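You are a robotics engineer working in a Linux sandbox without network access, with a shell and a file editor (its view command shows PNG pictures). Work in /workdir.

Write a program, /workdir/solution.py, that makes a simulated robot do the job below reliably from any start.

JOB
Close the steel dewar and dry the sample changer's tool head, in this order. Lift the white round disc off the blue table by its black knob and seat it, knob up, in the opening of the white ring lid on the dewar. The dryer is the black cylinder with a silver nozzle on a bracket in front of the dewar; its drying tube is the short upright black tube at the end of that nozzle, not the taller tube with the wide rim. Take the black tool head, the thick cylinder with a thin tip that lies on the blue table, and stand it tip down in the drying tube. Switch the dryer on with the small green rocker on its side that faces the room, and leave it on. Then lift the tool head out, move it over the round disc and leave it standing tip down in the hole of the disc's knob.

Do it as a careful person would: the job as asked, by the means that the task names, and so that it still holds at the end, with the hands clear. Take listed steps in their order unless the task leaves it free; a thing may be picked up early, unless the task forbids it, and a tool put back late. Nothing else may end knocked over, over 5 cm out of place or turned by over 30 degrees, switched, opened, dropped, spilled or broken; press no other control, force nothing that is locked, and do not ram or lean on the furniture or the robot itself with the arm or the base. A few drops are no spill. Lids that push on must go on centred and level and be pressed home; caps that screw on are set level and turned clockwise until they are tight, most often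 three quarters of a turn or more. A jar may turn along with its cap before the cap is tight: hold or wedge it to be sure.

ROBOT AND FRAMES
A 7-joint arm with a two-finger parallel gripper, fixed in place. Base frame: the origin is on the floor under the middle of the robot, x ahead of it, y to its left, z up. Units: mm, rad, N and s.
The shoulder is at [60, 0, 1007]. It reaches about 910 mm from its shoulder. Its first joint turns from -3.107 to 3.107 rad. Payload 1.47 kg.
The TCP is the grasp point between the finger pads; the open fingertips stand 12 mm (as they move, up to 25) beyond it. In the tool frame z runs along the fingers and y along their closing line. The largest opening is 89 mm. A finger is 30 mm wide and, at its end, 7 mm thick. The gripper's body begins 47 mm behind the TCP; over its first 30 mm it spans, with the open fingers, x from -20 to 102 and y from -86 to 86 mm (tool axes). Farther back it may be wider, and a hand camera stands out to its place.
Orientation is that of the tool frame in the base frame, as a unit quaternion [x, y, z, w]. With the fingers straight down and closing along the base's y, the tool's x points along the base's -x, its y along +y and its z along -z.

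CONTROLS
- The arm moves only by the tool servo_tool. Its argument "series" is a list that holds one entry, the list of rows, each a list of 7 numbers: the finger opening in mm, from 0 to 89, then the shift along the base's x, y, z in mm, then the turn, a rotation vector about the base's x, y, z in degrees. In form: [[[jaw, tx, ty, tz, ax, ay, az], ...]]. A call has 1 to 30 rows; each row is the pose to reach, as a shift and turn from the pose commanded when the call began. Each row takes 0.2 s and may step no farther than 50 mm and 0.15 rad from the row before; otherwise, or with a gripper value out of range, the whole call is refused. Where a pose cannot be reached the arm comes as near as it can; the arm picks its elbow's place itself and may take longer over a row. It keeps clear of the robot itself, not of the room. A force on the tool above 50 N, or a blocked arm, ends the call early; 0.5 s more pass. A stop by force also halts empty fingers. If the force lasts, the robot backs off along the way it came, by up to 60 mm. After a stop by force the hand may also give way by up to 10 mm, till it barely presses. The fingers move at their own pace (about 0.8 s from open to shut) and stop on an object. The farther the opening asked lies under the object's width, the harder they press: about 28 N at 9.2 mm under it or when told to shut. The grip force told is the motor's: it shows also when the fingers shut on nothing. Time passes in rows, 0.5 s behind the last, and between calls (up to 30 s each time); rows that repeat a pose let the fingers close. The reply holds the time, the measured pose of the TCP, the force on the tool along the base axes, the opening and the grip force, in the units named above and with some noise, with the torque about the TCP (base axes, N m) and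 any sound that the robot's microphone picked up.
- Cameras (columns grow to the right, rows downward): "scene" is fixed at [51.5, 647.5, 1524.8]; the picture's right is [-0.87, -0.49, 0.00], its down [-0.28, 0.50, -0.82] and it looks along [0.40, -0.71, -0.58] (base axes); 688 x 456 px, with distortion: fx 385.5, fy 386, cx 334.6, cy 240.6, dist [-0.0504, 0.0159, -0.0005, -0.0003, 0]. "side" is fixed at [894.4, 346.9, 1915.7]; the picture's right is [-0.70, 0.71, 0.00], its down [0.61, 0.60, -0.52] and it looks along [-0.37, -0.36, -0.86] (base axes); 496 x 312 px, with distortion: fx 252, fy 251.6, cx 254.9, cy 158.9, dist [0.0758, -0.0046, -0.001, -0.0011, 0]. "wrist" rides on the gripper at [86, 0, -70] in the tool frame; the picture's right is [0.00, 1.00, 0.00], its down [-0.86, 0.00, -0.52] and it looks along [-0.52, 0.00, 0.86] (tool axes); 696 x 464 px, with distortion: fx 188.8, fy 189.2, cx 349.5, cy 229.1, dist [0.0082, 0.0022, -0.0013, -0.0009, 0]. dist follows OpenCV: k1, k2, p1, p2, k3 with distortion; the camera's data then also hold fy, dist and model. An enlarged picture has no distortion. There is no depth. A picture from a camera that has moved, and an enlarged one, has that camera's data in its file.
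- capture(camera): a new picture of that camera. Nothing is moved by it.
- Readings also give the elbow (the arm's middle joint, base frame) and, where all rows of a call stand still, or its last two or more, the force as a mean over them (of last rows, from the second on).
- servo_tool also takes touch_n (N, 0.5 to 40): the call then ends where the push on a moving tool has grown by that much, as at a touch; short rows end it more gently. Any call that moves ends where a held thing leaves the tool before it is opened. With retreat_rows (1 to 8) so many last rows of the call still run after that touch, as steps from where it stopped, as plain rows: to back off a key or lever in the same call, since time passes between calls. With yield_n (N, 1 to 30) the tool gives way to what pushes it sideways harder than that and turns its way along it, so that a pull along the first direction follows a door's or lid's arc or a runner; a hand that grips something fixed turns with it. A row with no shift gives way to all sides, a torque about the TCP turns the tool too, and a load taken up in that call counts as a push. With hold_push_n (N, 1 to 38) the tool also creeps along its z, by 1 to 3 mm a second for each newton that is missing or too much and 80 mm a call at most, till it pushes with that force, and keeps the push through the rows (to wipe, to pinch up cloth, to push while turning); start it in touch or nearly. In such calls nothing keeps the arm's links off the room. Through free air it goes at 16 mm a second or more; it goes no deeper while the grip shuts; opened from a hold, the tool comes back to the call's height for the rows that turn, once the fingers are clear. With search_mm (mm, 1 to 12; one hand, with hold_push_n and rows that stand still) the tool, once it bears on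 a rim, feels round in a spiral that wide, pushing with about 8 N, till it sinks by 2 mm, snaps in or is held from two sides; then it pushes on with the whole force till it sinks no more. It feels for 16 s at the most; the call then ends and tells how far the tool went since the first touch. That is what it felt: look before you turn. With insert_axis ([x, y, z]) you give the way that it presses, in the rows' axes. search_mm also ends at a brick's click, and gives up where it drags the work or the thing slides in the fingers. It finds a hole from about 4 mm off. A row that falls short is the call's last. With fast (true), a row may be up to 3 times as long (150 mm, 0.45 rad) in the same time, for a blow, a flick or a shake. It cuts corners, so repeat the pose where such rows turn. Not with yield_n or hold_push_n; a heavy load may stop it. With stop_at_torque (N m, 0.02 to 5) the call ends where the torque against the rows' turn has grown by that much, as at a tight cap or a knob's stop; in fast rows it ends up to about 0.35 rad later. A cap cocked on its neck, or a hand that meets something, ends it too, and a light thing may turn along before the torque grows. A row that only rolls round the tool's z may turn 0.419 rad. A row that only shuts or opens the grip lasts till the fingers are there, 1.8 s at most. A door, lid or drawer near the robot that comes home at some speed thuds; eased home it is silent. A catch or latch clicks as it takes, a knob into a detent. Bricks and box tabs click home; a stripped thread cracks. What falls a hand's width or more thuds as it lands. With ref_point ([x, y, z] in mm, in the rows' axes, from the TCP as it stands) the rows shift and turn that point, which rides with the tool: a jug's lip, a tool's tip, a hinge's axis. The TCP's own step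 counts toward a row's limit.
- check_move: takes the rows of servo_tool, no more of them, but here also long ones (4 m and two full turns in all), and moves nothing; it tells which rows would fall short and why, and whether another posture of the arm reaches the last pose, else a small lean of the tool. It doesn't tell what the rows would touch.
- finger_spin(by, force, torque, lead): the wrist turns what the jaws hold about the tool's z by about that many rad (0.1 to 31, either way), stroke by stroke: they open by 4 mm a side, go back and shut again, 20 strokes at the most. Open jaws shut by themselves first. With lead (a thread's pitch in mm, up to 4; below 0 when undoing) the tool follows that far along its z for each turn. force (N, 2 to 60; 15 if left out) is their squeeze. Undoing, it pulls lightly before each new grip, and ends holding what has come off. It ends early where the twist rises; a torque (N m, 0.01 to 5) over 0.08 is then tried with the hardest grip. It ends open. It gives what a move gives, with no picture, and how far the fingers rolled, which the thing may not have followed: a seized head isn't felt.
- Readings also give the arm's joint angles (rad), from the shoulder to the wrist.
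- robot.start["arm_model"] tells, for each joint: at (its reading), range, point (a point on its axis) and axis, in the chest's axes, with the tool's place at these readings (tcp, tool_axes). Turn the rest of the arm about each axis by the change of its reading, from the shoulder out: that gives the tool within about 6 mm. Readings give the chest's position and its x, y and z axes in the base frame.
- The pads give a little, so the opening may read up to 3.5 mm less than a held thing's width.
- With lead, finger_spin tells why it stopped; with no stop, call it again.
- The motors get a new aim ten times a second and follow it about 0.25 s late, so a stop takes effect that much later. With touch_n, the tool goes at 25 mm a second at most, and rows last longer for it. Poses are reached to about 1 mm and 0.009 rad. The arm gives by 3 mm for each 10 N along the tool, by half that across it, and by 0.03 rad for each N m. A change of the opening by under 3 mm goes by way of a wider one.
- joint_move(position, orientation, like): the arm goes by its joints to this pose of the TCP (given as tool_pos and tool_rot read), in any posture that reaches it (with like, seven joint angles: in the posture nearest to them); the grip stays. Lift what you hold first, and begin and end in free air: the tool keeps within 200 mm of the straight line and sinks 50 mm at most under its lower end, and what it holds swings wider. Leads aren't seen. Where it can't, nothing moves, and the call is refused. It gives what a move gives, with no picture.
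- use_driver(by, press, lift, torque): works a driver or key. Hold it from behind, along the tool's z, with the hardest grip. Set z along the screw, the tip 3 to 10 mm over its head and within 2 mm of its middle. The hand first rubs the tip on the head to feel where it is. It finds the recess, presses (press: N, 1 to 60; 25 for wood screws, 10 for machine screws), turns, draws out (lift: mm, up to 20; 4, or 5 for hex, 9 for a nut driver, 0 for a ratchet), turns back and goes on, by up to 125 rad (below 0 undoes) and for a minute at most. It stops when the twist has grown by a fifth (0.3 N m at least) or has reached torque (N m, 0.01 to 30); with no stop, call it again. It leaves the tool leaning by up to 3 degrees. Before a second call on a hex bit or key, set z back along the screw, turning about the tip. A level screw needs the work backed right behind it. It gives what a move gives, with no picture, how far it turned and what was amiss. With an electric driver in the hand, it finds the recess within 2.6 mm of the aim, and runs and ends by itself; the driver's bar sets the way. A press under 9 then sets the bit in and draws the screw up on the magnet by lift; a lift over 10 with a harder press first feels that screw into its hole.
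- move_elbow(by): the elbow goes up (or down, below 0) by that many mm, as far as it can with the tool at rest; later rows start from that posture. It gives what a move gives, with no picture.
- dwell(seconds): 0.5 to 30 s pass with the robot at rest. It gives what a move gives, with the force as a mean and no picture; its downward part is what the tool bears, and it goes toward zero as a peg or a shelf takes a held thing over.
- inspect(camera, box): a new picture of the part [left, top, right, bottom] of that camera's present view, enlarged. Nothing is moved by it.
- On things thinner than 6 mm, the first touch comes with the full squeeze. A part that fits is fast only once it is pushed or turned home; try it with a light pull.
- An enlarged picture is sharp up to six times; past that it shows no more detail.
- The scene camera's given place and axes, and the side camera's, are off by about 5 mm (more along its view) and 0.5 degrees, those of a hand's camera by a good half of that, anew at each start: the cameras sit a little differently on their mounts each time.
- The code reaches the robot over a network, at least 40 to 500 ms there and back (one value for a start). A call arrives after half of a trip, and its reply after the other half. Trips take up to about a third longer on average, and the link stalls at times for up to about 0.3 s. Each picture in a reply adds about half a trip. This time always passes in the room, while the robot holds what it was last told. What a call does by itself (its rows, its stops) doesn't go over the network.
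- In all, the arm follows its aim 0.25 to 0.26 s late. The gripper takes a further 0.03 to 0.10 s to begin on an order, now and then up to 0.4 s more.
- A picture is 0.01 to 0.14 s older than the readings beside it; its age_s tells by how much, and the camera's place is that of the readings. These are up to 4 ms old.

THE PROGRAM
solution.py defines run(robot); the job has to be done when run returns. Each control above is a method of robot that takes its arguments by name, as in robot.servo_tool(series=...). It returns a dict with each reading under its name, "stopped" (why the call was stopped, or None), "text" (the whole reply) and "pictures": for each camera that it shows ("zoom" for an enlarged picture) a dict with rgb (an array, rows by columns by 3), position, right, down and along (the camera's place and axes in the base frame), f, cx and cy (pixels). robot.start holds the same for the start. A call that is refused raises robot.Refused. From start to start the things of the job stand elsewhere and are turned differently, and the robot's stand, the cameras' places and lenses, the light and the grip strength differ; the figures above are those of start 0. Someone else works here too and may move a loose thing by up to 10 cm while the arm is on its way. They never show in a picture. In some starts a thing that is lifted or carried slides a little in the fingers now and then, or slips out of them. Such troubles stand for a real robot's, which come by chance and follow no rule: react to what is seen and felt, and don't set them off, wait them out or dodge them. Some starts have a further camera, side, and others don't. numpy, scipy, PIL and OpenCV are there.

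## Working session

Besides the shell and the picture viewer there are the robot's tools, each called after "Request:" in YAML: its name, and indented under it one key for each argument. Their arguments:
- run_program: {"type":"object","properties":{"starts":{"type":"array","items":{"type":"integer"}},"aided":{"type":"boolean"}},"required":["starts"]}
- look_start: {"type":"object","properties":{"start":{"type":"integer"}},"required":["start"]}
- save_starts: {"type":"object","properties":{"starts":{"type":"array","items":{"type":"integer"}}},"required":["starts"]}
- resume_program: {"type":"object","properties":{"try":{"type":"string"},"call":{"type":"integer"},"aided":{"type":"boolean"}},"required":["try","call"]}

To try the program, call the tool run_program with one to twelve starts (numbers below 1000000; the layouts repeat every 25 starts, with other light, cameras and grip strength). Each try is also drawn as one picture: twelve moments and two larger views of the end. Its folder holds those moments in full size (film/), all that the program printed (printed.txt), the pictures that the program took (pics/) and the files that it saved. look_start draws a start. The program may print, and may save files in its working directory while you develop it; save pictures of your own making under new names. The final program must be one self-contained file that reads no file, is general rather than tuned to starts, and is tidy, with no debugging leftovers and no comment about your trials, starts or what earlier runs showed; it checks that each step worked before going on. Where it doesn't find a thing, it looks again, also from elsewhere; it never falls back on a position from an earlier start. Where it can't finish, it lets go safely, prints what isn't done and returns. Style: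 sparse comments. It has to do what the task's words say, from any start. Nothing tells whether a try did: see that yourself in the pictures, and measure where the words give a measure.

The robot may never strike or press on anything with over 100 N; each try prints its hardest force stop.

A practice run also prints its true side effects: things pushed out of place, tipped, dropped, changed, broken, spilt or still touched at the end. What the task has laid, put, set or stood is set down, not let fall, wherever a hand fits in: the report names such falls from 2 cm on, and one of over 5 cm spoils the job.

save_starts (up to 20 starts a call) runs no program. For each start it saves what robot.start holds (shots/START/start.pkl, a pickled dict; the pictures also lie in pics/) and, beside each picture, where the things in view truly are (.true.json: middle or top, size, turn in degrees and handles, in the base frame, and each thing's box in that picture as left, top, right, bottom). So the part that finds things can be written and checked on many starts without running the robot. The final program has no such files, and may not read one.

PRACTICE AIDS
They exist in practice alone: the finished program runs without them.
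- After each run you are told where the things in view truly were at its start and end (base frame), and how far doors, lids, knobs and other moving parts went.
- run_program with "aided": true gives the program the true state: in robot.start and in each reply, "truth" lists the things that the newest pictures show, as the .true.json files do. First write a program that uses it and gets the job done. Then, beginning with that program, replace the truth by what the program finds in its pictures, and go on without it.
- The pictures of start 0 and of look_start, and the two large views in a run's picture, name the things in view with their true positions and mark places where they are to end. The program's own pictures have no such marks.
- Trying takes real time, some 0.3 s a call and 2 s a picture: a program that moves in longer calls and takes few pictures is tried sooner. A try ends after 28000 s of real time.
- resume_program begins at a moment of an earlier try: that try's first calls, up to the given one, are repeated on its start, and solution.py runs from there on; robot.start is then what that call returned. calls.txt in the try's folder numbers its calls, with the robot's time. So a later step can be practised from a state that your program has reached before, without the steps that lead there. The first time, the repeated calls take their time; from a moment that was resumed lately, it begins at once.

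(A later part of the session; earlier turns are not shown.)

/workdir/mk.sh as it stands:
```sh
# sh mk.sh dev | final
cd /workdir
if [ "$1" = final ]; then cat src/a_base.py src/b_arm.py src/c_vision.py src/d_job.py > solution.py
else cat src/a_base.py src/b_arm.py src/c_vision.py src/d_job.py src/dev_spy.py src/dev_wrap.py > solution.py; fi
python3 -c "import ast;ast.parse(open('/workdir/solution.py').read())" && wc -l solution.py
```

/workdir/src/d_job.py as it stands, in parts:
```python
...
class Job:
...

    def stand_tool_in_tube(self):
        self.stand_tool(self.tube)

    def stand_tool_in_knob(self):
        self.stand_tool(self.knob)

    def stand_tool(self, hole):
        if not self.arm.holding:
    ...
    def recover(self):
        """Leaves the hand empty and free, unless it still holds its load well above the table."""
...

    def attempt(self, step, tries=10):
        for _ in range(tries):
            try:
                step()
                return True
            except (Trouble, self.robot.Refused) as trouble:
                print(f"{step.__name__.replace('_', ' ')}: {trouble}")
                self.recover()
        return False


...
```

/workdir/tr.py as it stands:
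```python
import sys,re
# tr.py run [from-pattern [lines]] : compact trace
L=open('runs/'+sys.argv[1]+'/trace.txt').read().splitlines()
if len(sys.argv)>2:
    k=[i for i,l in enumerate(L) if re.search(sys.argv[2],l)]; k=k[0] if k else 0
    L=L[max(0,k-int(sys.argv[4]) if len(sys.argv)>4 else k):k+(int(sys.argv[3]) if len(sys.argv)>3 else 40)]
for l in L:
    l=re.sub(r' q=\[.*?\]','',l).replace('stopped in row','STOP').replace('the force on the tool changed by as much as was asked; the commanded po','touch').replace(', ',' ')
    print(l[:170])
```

```bash
cd /workdir && python3 tr.py 062_start94 take_disc 190 | grep -v BEST
```

```text
>> take_disc
>> locate
#17 joint t=30 p=[431.6 -226.0 1147.8] F=[-0.1 -0.1 0.7] o=88.9  
#18 joint t=32 p=[357.2 92.6 1114.8] F=[-0.1 0.6 -0.4] o=88.9  
#19 capture locate | round disc [451.0 119.0 815.0] t0 y174.0 | tool head [402.0 372.0 825.0] t83 y-90.0
#20 inspect measure-disc | round disc [451.0 119.0 815.0] t0 y174.0 | tool head [402.0 372.0 825.0] t83 y-90.0
#21 joint t=35 p=[450.4 118.4 1160.3] F=[0.2 0.0 -1.0] o=88.9  
#22 servo t=38 p=[450.7 120.3 914.6] F=[0.0 -0.4 0.1] o=88.9  
#23 servo t=39 p=[450.5 120.1 914.3] F=[-0.3 -0.1 0.0] o=79.7  
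#24 inspect measure-disc | round disc [451.0 119.0 815.0] t0 y174.0 | tool head [402.0 372.0 825.0] t83 y-90.0
#25 servo t=40 p=[451.0 118.7 867.6] F=[-1.0 0.9 0.2] o=79.7  
#26 servo t=42 p=[450.4 119.0 852.1] F=[0.0 -0.5 0.8] o=79.7  
#27 servo t=45 p=[450.1 117.9 823.5] F=[-0.6 -0.3 0.1] o=79.7 STOP 12: touch 
#28 inspect measure-disc | round disc [451.0 119.0 815.0] t0 y174.0 | tool head [402.0 372.0 825.0] t83 y-90.0
#29 servo t=46 p=[450.4 118.0 823.3] F=[-1.4 -0.4 4.3] o=80.3  
#30 servo t=47 p=[451.4 118.2 826.4] F=[-0.3 -1.3 10.1] o=71.3  
#31 servo t=49 p=[451.9 118.7 858.4] F=[-0.3 -0.8 0.5] o=62.5  
#32 servo t=50 p=[452.0 118.5 856.4] F=[1.3 -0.2 0.4] o=0.0 STOP 3: the held thing left the tool; the commanded pose is now the measured one 
#33 servo t=52 p=[452.1 118.6 856.5] F=[0.1 -0.2 -0.2] o=89.0  
!! seat_disc after call 33: the knob slid in the fingers
>> recover
#34 dwell t=53 p=[452.1 118.6 856.5] F=[-0.3 -0.5 -0.1] o=89.0  
#35 servo t=54 p=[452.1 118.6 856.5] F=[-0.2 0.4 0.1] o=89.0  
#36 servo t=56 p=[452.2 118.2 910.2] F=[0.5 0.4 0.4] o=89.0  
#37 servo t=56 p=[451.9 118.1 909.8] F=[0.1 0.3 -0.7] o=89.0  
>> seat_disc
>> take_disc
>> locate
#38 servo t=60 p=[452.1 118.7 1161.3] F=[0.4 -0.2 0.0] o=89.0  
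#39 joint t=63 p=[357.5 91.2 1114.8] F=[0.5 0.4 0.6] o=89.0  
#40 capture locate | round disc [459.0 119.0 815.0] t0 y174.0 | tool head [402.0 372.0 825.0] t83 y-90.0
#41 inspect measure-disc | round disc [459.0 119.0 815.0] t0 y174.0 | tool head [402.0 372.0 825.0] t83 y-90.0
#42 joint t=67 p=[458.7 118.1 1160.2] F=[1.0 0.5 -0.1] o=89.0  
#43 servo t=69 p=[457.6 117.3 912.8] F=[-0.1 1.2 -0.1] o=89.0  
#44 servo t=70 p=[457.3 117.3 912.6] F=[0.0 -0.4 1.1] o=79.8  
#45 inspect measure-disc | round disc [459.0 119.0 815.0] t0 y174.0 | tool head [402.0 372.0 825.0] t83 y-90.0
#46 servo t=72 p=[458.2 119.3 867.8] F=[-0.1 -0.5 -0.6] o=79.8  
#47 servo t=73 p=[457.4 119.2 851.9] F=[0.4 0.3 0.2] o=79.8  
#48 servo t=76 p=[458.7 118.4 830.2] F=[-0.5 -0.2 0.4] o=79.8 STOP 10: touch 
#49 inspect measure-disc | round disc [476.0 174.0 815.0] t0 y176.0 | tool head [402.0 372.0 825.0] t83 y-90.0
!! seat_disc after call 49: the knob is not between the fingers
>> recover
#50 dwell t=77 p=[459.0 118.5 830.4] F=[-1.0 1.5 0.1] o=79.8  
#51 servo t=78 p=[459.0 118.5 830.4] F=[0.6 -0.7 0.9] o=88.8  
#52 servo t=81 p=[459.3 118.4 911.1] F=[0.2 0.7 0.4] o=88.8  
#53 servo t=82 p=[459.4 118.3 910.7] F=[-0.2 -1.3 -0.9] o=88.8  
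>> seat_disc
>> take_disc
>> locate
#54 servo t=85 p=[457.7 118.9 1160.0] F=[0.4 -0.2 -0.5] o=88.8  
#55 joint t=88 p=[366.0 90.8 1115.2] F=[0.2 1.1 -0.2] o=88.8  
#56 capture locate | round disc [476.0 174.0 815.0] t0 y176.0 | tool head [402.0 372.0 825.0] t83 y-90.0
#57 inspect measure-disc | round disc [476.0 174.0 815.0] t0 y176.0 | tool head [402.0 372.0 825.0] t83 y-90.0
#58 joint t=92 p=[474.9 173.6 1160.0] F=[0.2 0.2 -0.2] o=88.8  
#59 servo t=94 p=[475.5 172.4 914.5] F=[-0.1 0.2 0.3] o=88.8  
#60 servo t=96 p=[475.1 172.6 914.3] F=[-0.4 -0.3 0.7] o=79.7  
#61 inspect measure-disc | round disc [476.0 174.0 815.0] t0 y176.0 | tool head [402.0 372.0 825.0] t83 y-90.0
#62 servo t=97 p=[477.7 173.2 869.4] F=[0.0 -0.6 0.2] o=79.7  
#63 servo t=98 p=[476.0 172.9 853.0] F=[1.1 0.3 0.4] o=79.7  
#64 servo t=101 p=[476.2 172.2 823.4] F=[-0.7 -0.1 1.9] o=79.7 STOP 12: touch 
#65 inspect measure-disc | round disc [476.0 174.0 815.0] t0 y176.0 | tool head [402.0 372.0 825.0] t83 y-90.0
#66 servo t=102 p=[475.7 172.0 823.5] F=[0.0 -0.4 3.7] o=79.7  
#67 servo t=104 p=[476.5 172.9 826.4] F=[1.3 0.0 9.6] o=70.8  
#68 servo t=106 p=[476.5 174.5 860.2] F=[0.9 -0.3 0.5] o=0.0 STOP 7: the held thing left the tool; the commanded pose is now the measured one 
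#69 servo t=108 p=[476.6 174.6 860.3] F=[-0.9 -0.3 0.2] o=88.1  
!! seat_disc after call 69: the knob slid in the fingers
>> recover
#70 dwell t=109 p=[476.6 174.6 860.3] F=[0.9 -0.1 0.2] o=88.1  
#71 servo t=110 p=[476.6 174.6 860.3] F=[-0.7 -0.3 0.1] o=88.1  
#72 servo t=112 p=[476.0 175.0 910.6] F=[0.3 0.4 0.2] o=88.1  
#73 servo t=112 p=[476.0 175.1 910.2] F=[0.2 0.2 -0.1] o=88.1  
>> seat_disc
>> take_disc
>> locate
#74 servo t=116 p=[474.1 174.5 1159.2] F=[0.5 0.6 -0.7] o=88.1  
#75 joint t=118 p=[386.1 136.8 1114.9] F=[0.3 0.6 -0.1] o=88.1  
#76 capture locate | round disc [475.0 174.0 815.0] t0 y176.0 | tool head [402.0 372.0 825.0] t83 y-90.0
#77 inspect measure-disc | round disc [475.0 174.0 815.0] t0 y176.0 | tool head [402.0 372.0 825.0] t83 y-90.0
#78 joint t=122 p=[475.2 174.3 1160.3] F=[1.1 0.4 -0.4] o=88.1  
#79 servo t=124 p=[476.2 177.1 918.0] F=[-0.4 0.6 -0.2] o=88.1  
#80 servo t=125 p=[476.1 177.0 917.8] F=[-0.3 0.5 0.0] o=79.7  
#81 inspect measure-disc | round disc [475.0 174.0 815.0] t0 y176.0 | tool head [402.0 372.0 825.0] t83 y-90.0
#82 servo t=127 p=[476.5 174.9 869.8] F=[0.0 0.4 0.6] o=79.7  
#83 servo t=128 p=[476.5 174.4 851.7] F=[-0.3 0.0 -0.5] o=79.7  
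#84 servo t=131 p=[474.1 173.4 823.7] F=[-0.4 -0.5 1.3] o=79.7 STOP 12: touch 
#85 inspect measure-disc | round disc [475.0 174.0 815.0] t0 y176.0 | tool head [402.0 372.0 825.0] t83 y-90.0
#86 servo t=132 p=[474.8 174.1 823.5] F=[-0.5 -0.8 3.9] o=80.4  
#87 servo t=134 p=[475.9 174.6 826.5] F=[-3.3 -0.4 10.4] o=70.9  
#88 servo t=136 p=[477.4 175.9 860.1] F=[-0.1 -0.4 1.0] o=70.5  
#89 dwell t=138 p=[476.4 175.9 858.2] F=[-0.2 0.1 -0.7] o=0.0  
#90 servo t=139 p=[476.5 175.9 858.2] F=[-0.2 0.0 -0.7] o=88.5  
!! seat_disc after call 90: the knob slid in the fingers
>> recover
#91 dwell t=141 p=[476.4 175.9 858.2] F=[-0.7 -0.4 1.0] o=88.5  
#92 servo t=142 p=[476.4 175.9 858.2] F=[0.8 -0.4 0.2] o=88.5  
#93 servo t=143 p=[476.3 175.9 910.2] F=[-0.5 -0.4 -0.4] o=88.5  
#94 servo t=144 p=[476.8 176.3 910.2] F=[-0.7 1.1 0.6] o=88.5  
>> seat_disc
>> take_disc
>> locate
#95 servo t=148 p=[476.1 176.9 1159.1] F=[0.7 -0.6 -1.4] o=88.5  
#96 joint t=150 p=[385.4 137.3 1114.6] F=[-0.4 -0.6 0.0] o=88.5  
#97 capture locate | round disc [477.0 176.0 815.0] t0 y176.0 | tool head [402.0 372.0 825.0] t83 y-90.0
#98 inspect measure-disc | round disc [477.0 176.0 815.0] t0 y176.0 | tool head [402.0 372.0 825.0] t83 y-90.0
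#99 joint t=154 p=[476.6 175.9 1160.4] F=[0.2 0.0 -0.6] o=88.5  
#100 servo t=156 p=[475.1 175.6 914.8] F=[0.7 -0.6 1.4] o=88.5  
#101 servo t=157 p=[474.6 175.1 914.0] F=[-1.1 -0.3 -0.1] o=80.1  
#102 inspect measure-disc | round disc [477.0 176.0 815.0] t0 y176.0 | tool head [402.0 372.0 825.0] t83 y-90.0
#103 servo t=159 p=[475.1 175.2 868.5] F=[1.0 -1.2 0.2] o=80.1  
#104 servo t=160 p=[475.5 175.2 850.5] F=[-0.1 0.5 0.3] o=80.1  
#105 servo t=163 p=[477.9 176.0 823.8] F=[0.3 0.0 0.7] o=80.1 STOP 13: touch 
#106 inspect measure-disc | round disc [477.0 176.0 815.0] t0 y176.0 | tool head [402.0 372.0 825.0] t83 y-90.0
#107 servo t=164 p=[478.1 176.1 823.7] F=[-0.3 1.0 4.0] o=80.2  
#108 servo t=165 p=[478.9 176.4 826.5] F=[-0.3 -1.3 12.0] o=70.8  
#109 servo t=167 p=[477.7 175.1 857.8] F=[-1.3 -0.1 -3.4] o=70.8  
#110 dwell t=169 p=[477.6 175.0 857.5] F=[-0.2 -0.1 -2.1] o=70.8  
>> carry_disc
#111 servo t=172 p=[444.1 62.4 856.3] F=[0.1 0.1 -2.7] o=70.8  
#112 dwell t=174 p=[444.4 62.8 856.4] F=[1.4 0.1 -2.7] o=70.8  
#113 servo t=179 p=[444.3 63.7 1028.5] F=[-0.5 0.0 -2.5] o=70.3  
#114 dwell t=180 p=[444.3 63.7 1028.1] F=[-0.6 -0.1 -2.3] o=70.3  
#115 servo t=183 p=[431.9 -164.5 1046.4] F=[-0.1 0.3 -1.5] o=70.3  
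#116 dwell t=185 p=[431.8 -164.2 1046.4] F=[0.4 -1.4 -0.4] o=70.3  
#117 servo t=186 p=[431.7 -164.0 1046.4] F=[0.0 -0.8 -1.9] o=70.3 STOP 2: touchs 
#118 servo t=187 p=[431.8 -164.0 1046.6] F=[0.5 0.4 -0.3] o=88.8  
!! seat_disc after call 118: the knob slid in the fingers
>> recover
#119 dwell t=189 p=[431.7 -164.0 1046.4] F=[-1.5 0.3 0.3] o=88.8  
#120 servo t=189 p=[431.7 -164.0 1046.4] F=[0.1 0.4 -0.7] o=88.8  
#121 servo t=191 p=[431.0 -162.8 1096.8] F=[-0.1 0.6 0.7] o=88.8  
#122 servo t=192 p=[431.0 -163.0 1096.5] F=[0.2 -0.1 -1.5] o=88.8  
>> seat_disc
>> take_disc
>> locate
#123 servo t=194 p=[431.1 -163.6 1159.5] F=[-0.1 0.3 -0.3] o=88.8  
#124 joint t=196 p=[350.5 -210.9 1214.4] F=[-0.3 -0.4 -1.2] o=88.8  
#125 capture locate | round disc [432.0 -164.0 1034.0] t0 y67.0 | tool head [402.0 372.0 825.0] t83 y-90.0
#126 inspect measure-disc | round disc [432.0 -164.0 1034.0] t0 y67.0 | tool head [402.0 372.0 825.0] t83 y-90.0
#127 joint t=198 p=[431.7 -164.0 1132.7] F=[0.5 -0.4 -0.2] o=88.8  
#128 servo t=199 p=[431.5 -164.0 1132.4] F=[-0.2 -0.5 -0.2] o=79.9  
#129 inspect measure-disc | round disc [432.0 -164.0 1034.0] t0 y67.0 | tool head [402.0 372.0 825.0] t83 y-90.0
#130 servo t=201 p=[431.5 -162.8 1086.8] F=[0.4 -0.1 -0.1] o=79.9  
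#131 servo t=202 p=[430.0 -164.4 1069.9] F=[0.5 0.3 -0.3] o=79.9  
#132 servo t=205 p=[430.8 -164.5 1042.4] F=[0.5 1.5 1.3] o=79.9 STOP 12: touch 
#133 inspect measure-disc | round disc [432.0 -164.0 1034.0] t0 y67.0 | tool head [402.0 372.0 825.0] t83 y-90.0
#134 servo t=206 p=[431.0 -164.0 1042.2] F=[-0.1 -2.0 1.7] o=80.4  
#135 servo t=208 p=[431.2 -163.5 1045.2] F=[-0.8 -0.1 8.4] o=70.8  
#136 servo t=210 p=[431.6 -162.6 1077.4] F=[-0.3 0.3 -2.6] o=70.8  
#137 dwell t=211 p=[431.6 -162.8 1077.3] F=[-0.4 -0.2 -2.8] o=70.8  
>> lay_disc
#138 servo t=214 p=[429.5 -267.4 1050.0] F=[0.0 -0.5 -2.7] o=70.8  
#139 servo t=217 p=[429.0 -267.2 1034.8] F=[-0.2 -0.8 -0.9] o=70.8 STOP 13: touch 
#140 servo t=218 p=[429.0 -267.4 1034.6] F=[0.0 0.1 -0.6] o=81.8  
#141 servo t=220 p=[428.7 -266.8 1074.4] F=[-0.1 0.2 -0.4] o=81.8  
#142 servo t=221 p=[428.8 -266.9 1074.0] F=[-0.2 0.6 -0.3] o=88.5  
#143 servo t=223 p=[428.1 -267.3 1161.6] F=[0.5 1.0 0.4] o=88.5  
#144 joint t=225 p=[371.2 -226.9 1152.1] F=[-1.5 0.3 0.4] o=88.5  
#145 inspect measure-disc | round disc [429.0 -267.0 1023.0] t0 y67.0 | tool head [402.0 372.0 825.0] t83 y-90.0
>> stand_tool
>> take_lying_tool
>> locate
#146 joint t=228 p=[464.4 14.0 1133.5] F=[0.6 0.3 -0.3] o=88.5  
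#147 joint t=229 p=[382.3 270.2 1114.4] F=[-0.1 0.1 -0.3] o=88.5  
#148 capture locate | round disc [429.0 -267.0 1023.0] t0 y67.0 | tool head [402.0 372.0 825.0] t83 y-90.0
#149 inspect measure-head | round disc [429.0 -267.0 1023.0] t0 y67.0 | tool head [402.0 372.0 825.0] t83 y-90.0
#150 joint t=236 p=[364.4 348.2 1160.0] F=[0.0 0.5 -0.2] o=88.5  
#151 servo t=238 p=[364.7 346.4 931.9] F=[0.1 -0.7 0.6] o=88.5  
#152 inspect measure-head | round disc [429.0 -267.0 1023.0] t0 y67.0 | tool head [402.0 372.0 825.0] t83 y-90.0
#153 servo t=240 p=[372.4 353.6 886.0] F=[-0.9 0.6 -0.7] o=88.5  
```

```bash
cd /workdir && for s in 79 85 83; do echo == $s; grep -A14 '>> roll_tool' runs/062_start$s/trace.txt | grep -v BEST | cut -c1-200; done
```

```text
== 79
>> roll_tool
#59 servo t=118 p=[102.3, 776.4, 844.3] F=[-0.4, 0.2, -4.3] o=29.0 q=[1.39, 1.04, 0.17, 0.92, 0.07, 0.85, 0.23]  
#60 dwell t=120 p=[102.3, 776.4, 844.1] F=[-0.5, 0.2, -3.1] o=29.0 q=[1.39, 1.05, 0.17, 0.92, 0.07, 0.85, 0.23]  
#61 inspect held_tool | round disc [527.0, 361.0, 1023.0] t0 y120.0 | tool head [107.0, 797.0, 838.0] t83 y-138.0
#62 joint t=124 p=[102.0, 776.2, 853.5] F=[-0.8, 0.0, -4.6] o=29.0 q=[1.33, 0.96, 0.11, 1.15, 0.88, 0.73, -0.09]  
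#63 servo t=128 p=[101.6, 776.1, 973.0] F=[0.7, -0.4, -4.3] o=29.0 q=[0.73, 0.99, 0.95, 1.53, 2.32, 0.57, -0.05]  
>> carry_tool
#64 servo t=129 p=[102.4, 775.7, 1012.9] F=[-0.5, 0.6, -4.4] o=29.0 q=[0.72, 0.92, 0.98, 1.52, 2.34, 0.52, -0.01]  
#65 joint t=132 p=[101.2, 776.8, 1200.2] F=[-0.1, -0.2, -3.3] o=29.0 q=[1.39, 0.45, 0.09, 1.4, 2.25, 0.52, 0.82]  
#66 joint t=135 p=[586.6, 432.2, 1215.3] F=[0.1, -0.3, -4.1] o=29.0 q=[0.6, 0.1, 0.0, 1.82, 2.3, 0.61, 0.77]  
#67 joint t=137 p=[627.8, -83.6, 1199.5] F=[0.4, 0.0, -4.7] o=29.0 q=[-0.25, -0.25, -0.02, 2.24, 2.34, 0.68, 0.72]  
== 85
>> roll_tool
#79 servo t=137 p=[692.0, 445.4, 846.1] F=[0.1, 0.8, -4.3] o=29.4 q=[0.51, 1.08, 0.12, 0.83, 0.12, 0.96, 0.21]  
#80 dwell t=138 p=[692.2, 445.8, 845.7] F=[1.0, 0.5, -3.6] o=29.4 q=[0.51, 1.08, 0.12, 0.83, 0.12, 0.96, 0.21]  
#81 inspect held_tool | round disc [679.0, -167.0, 1023.0] t0 y23.0 | tool head [710.0, 454.0, 840.0] t83 y169.0
#82 joint t=142 p=[692.8, 447.2, 853.5] F=[-0.3, 0.1, -3.6] o=29.4 q=[0.44, 0.97, 0.08, 1.13, 0.88, 0.77, -0.07]  
#83 servo t=145 p=[691.8, 446.1, 972.3] F=[-0.2, -0.1, -4.1] o=29.4 q=[-0.17, 0.97, 0.93, 1.55, 2.33, 0.59, -0.04]  
>> carry_tool
#84 servo t=146 p=[692.0, 448.1, 1011.3] F=[0.9, -0.1, -4.5] o=29.4 q=[-0.17, 0.9, 0.96, 1.54, 2.34, 0.54, 0.0]  
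#85 joint t=149 p=[691.2, 446.2, 1199.7] F=[0.3, -0.8, -3.9] o=29.4 q=[0.5, 0.43, 0.07, 1.42, 2.26, 0.53, 0.81]  
#86 joint t=152 p=[772.0, -126.9, 1203.0] F=[-0.5, 0.1, -3.9] o=29.4 q=[-0.27, 0.25, 0.02, 1.66, 2.3, 0.59, 0.77]  
#87 joint t=155 p=[434.9, -553.2, 1200.1] F=[0.6, 0.4, -3.5] o=29.4 q=[-1.03, 0.06, -0.04, 1.9, 2.35, 0.65, 0.72]  
== 83
>> roll_tool
#60 servo t=101 p=[493.7, 296.9, 846.6] F=[0.9, 0.6, -3.4] o=29.3 q=[0.44, 0.21, 0.13, 2.26, 0.41, 0.42, -0.06]  
#61 dwell t=102 p=[493.7, 296.4, 846.6] F=[-0.6, -0.4, -4.8] o=29.3 q=[0.44, 0.21, 0.13, 2.26, 0.41, 0.42, -0.06]  
#62 inspect held_tool | round disc [478.0, -319.0, 1023.0] t0 y-66.0 | tool head [514.0, 305.0, 842.0] t83 y169.0
#63 joint t=106 p=[494.0, 296.5, 854.3] F=[0.3, 0.2, -3.2] o=29.3 q=[0.37, 0.22, 0.06, 2.26, 1.35, 0.65, -0.65]  
#64 servo t=109 p=[493.5, 296.1, 974.0] F=[0.5, 0.4, -3.6] o=29.3 q=[0.08, 0.05, 0.28, 2.63, 2.52, 1.26, 0.26]  
>> carry_tool
#65 servo t=110 p=[493.5, 297.1, 1014.4] F=[0.3, 0.0, -4.6] o=29.3 q=[0.09, -0.08, 0.29, 2.62, 2.52, 1.17, 0.36]  
#66 joint t=112 p=[493.6, 296.3, 1200.2] F=[0.6, 0.3, -3.5] o=29.3 q=[0.45, -0.42, 0.01, 2.39, 2.31, 0.68, 0.76]  
#67 joint t=116 p=[652.3, -26.7, 1215.2] F=[0.6, -0.4, -4.8] o=29.3 q=[-0.16, -0.19, 0.0, 2.15, 2.31, 0.65, 0.76]  
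#68 joint t=118 p=[570.4, -419.0, 1215.2] F=[0.5, -0.4, -3.9] o=29.3 q=[-0.46, 0.03, -0.33, 1.91, 2.32, 0.64, 0.77]  
```

```bash
cd /workdir && python3 - <<'E'
import re
p='src/d_job.py'; s=open(p).read()
old=s[s.index("    def attempt(self, step, tries=10):"):]
new='''    def attempt(self, name, step, tries=15):
        for _ in range(tries):
            try:
                step()
                return True
            except (Trouble, self.robot.Refused) as trouble:
                print(f"Trying to {name}: {trouble}.")
                self.recover()
        return False


def run(robot):
    job = Job(robot)
    steps = [("find the ring lid", job.find_lid),
             ("find the drying tube", job.find_tube),
             ("seat the disc in the lid", job.seat_disc),
             ("stand the tool head in the drying tube", lambda: job.stand_tool(job.tube)),
             ("switch the dryer on", job.switch_on),
             ("stand the tool head in the knob", lambda: job.stand_tool(job.knob)),
             ("take the hand clear", job.clear_hand)]
    for done, step in enumerate(steps):
        if not job.attempt(*step):
            job.attempt("let go safely", job.put_back, tries=1)
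            print("Not done:", "; ".join(name for name, _ in steps[done:]))
            return
    print("The dewar is closed, the dryer is on and the tool head stands in the disc's knob.")
'''
s=s.replace(old,new)
s=s.replace('''    def stand_tool_in_tube(self):
        self.stand_tool(self.tube)

    def stand_tool_in_knob(self):
        self.stand_tool(self.knob)

''','')
open(p,'w').write(s)
E
sh mk.sh final && (python3 -m pyflakes solution.py; awk 'length>120{print FILENAME": "FNR": "length}' solution.py; python3 - <<'E'
import ast,re
s=open('/workdir/solution.py').read()
t=ast.parse(s)
names=set()
for n in ast.walk(t):
    if isinstance(n,(ast.FunctionDef,ast.ClassDef)): names.add(n.name)
    if isinstance(n,ast.Name) and isinstance(n.ctx,ast.Store): names.add(n.id)
    if isinstance(n,ast.Attribute) and isinstance(n.ctx,ast.Store): names.add(n.attr)
    if isinstance(n,ast.alias): names.add(n.asname or n.name)
for n in sorted(names):
    if len(re.findall(r'\b%s\b'%n,s))<2: print('unused',n)
E
); python3 layouts.py 2>/dev/null | head -30
```

```text
981 solution.py
unused run
0 [ 679. -218.] 0.0 [652.0, 422.0, 825.0] [  -0.    0. 1007.]
1 [ 679. -168.] 0.0 [652.0, 472.0, 825.0] [  -0.    0. 1007.]
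2 [528. 291.] 45.0 [56.0, 724.0, 825.0] [  -0.   -0. 1007.]
3 [493. 326.] 45.0 [21.0, 760.0, 825.0] [  -0.   -0. 1007.]
4 [528. 362.] 45.0 [56.0, 795.0, 825.0] [  -0.    0. 1007.]
5 [528. 362.] 45.0 [56.0, 795.0, 825.0] [  -0.    0. 1007.]
6 [563. 326.] 45.0 [91.0, 760.0, 825.0] [  -0.   -0. 1007.]
7 [ 629. -168.] 0.0 [602.0, 472.0, 825.0] [   0.   -0. 1007.]
8 [ 479. -318.] 0.0 [452.0, 322.0, 825.0] [  -0.   -0. 1007.]
9 [528. 291.] 45.0 [56.0, 724.0, 825.0] [  -0.    0. 1007.]
10 [ 679. -168.] 0.0 [652.0, 472.0, 825.0] [  -0.    0. 1007.]
11 [ 629. -168.] 0.0 [602.0, 472.0, 825.0] [  -0.   -0. 1007.]
12 [ 679. -218.] 0.0 [652.0, 422.0, 825.0] [  -0.    0. 1007.]
13 [ 629. -218.] 0.0 [602.0, 422.0, 825.0] [  -0.   -0. 1007.]
14 [528. 291.] 45.0 [56.0, 724.0, 825.0] [   0.   -0. 1007.]
15 [493. 255.] 45.0 [21.0, 689.0, 825.0] [  -0.   -0. 1007.]
16 [528. 362.] 45.0 [56.0, 795.0, 825.0] [   0.    0. 1007.]
17 [ 629. -168.] 0.0 [602.0, 472.0, 825.0] [  -0.   -0. 1007.]
18 [528. 362.] 45.0 [56.0, 795.0, 825.0] [   0.   -0. 1007.]
19 [ 429. -268.] 0.0 [402.0, 372.0, 825.0] [  -0.   -0. 1007.]
20 [599. 291.] 45.0 [127.0, 725.0, 825.0] [   0.    0. 1007.]
21 [ 629. -218.] 0.0 [602.0, 422.0, 825.0] [   0.   -0. 1007.]
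22 [528. 291.] 45.0 [56.0, 724.0, 825.0] [  -0.   -0. 1007.]
23 [ 679. -168.] 0.0 [652.0, 472.0, 825.0] [   0.    0. 1007.]
24 [ 629. -168.] 0.0 [602.0, 472.0, 825.0] [   0.   -0. 1007.]
python3.13: No module named pyflakes
```

```bash
cd /workdir && sh mk.sh dev
```

```text
1054 solution.py
```

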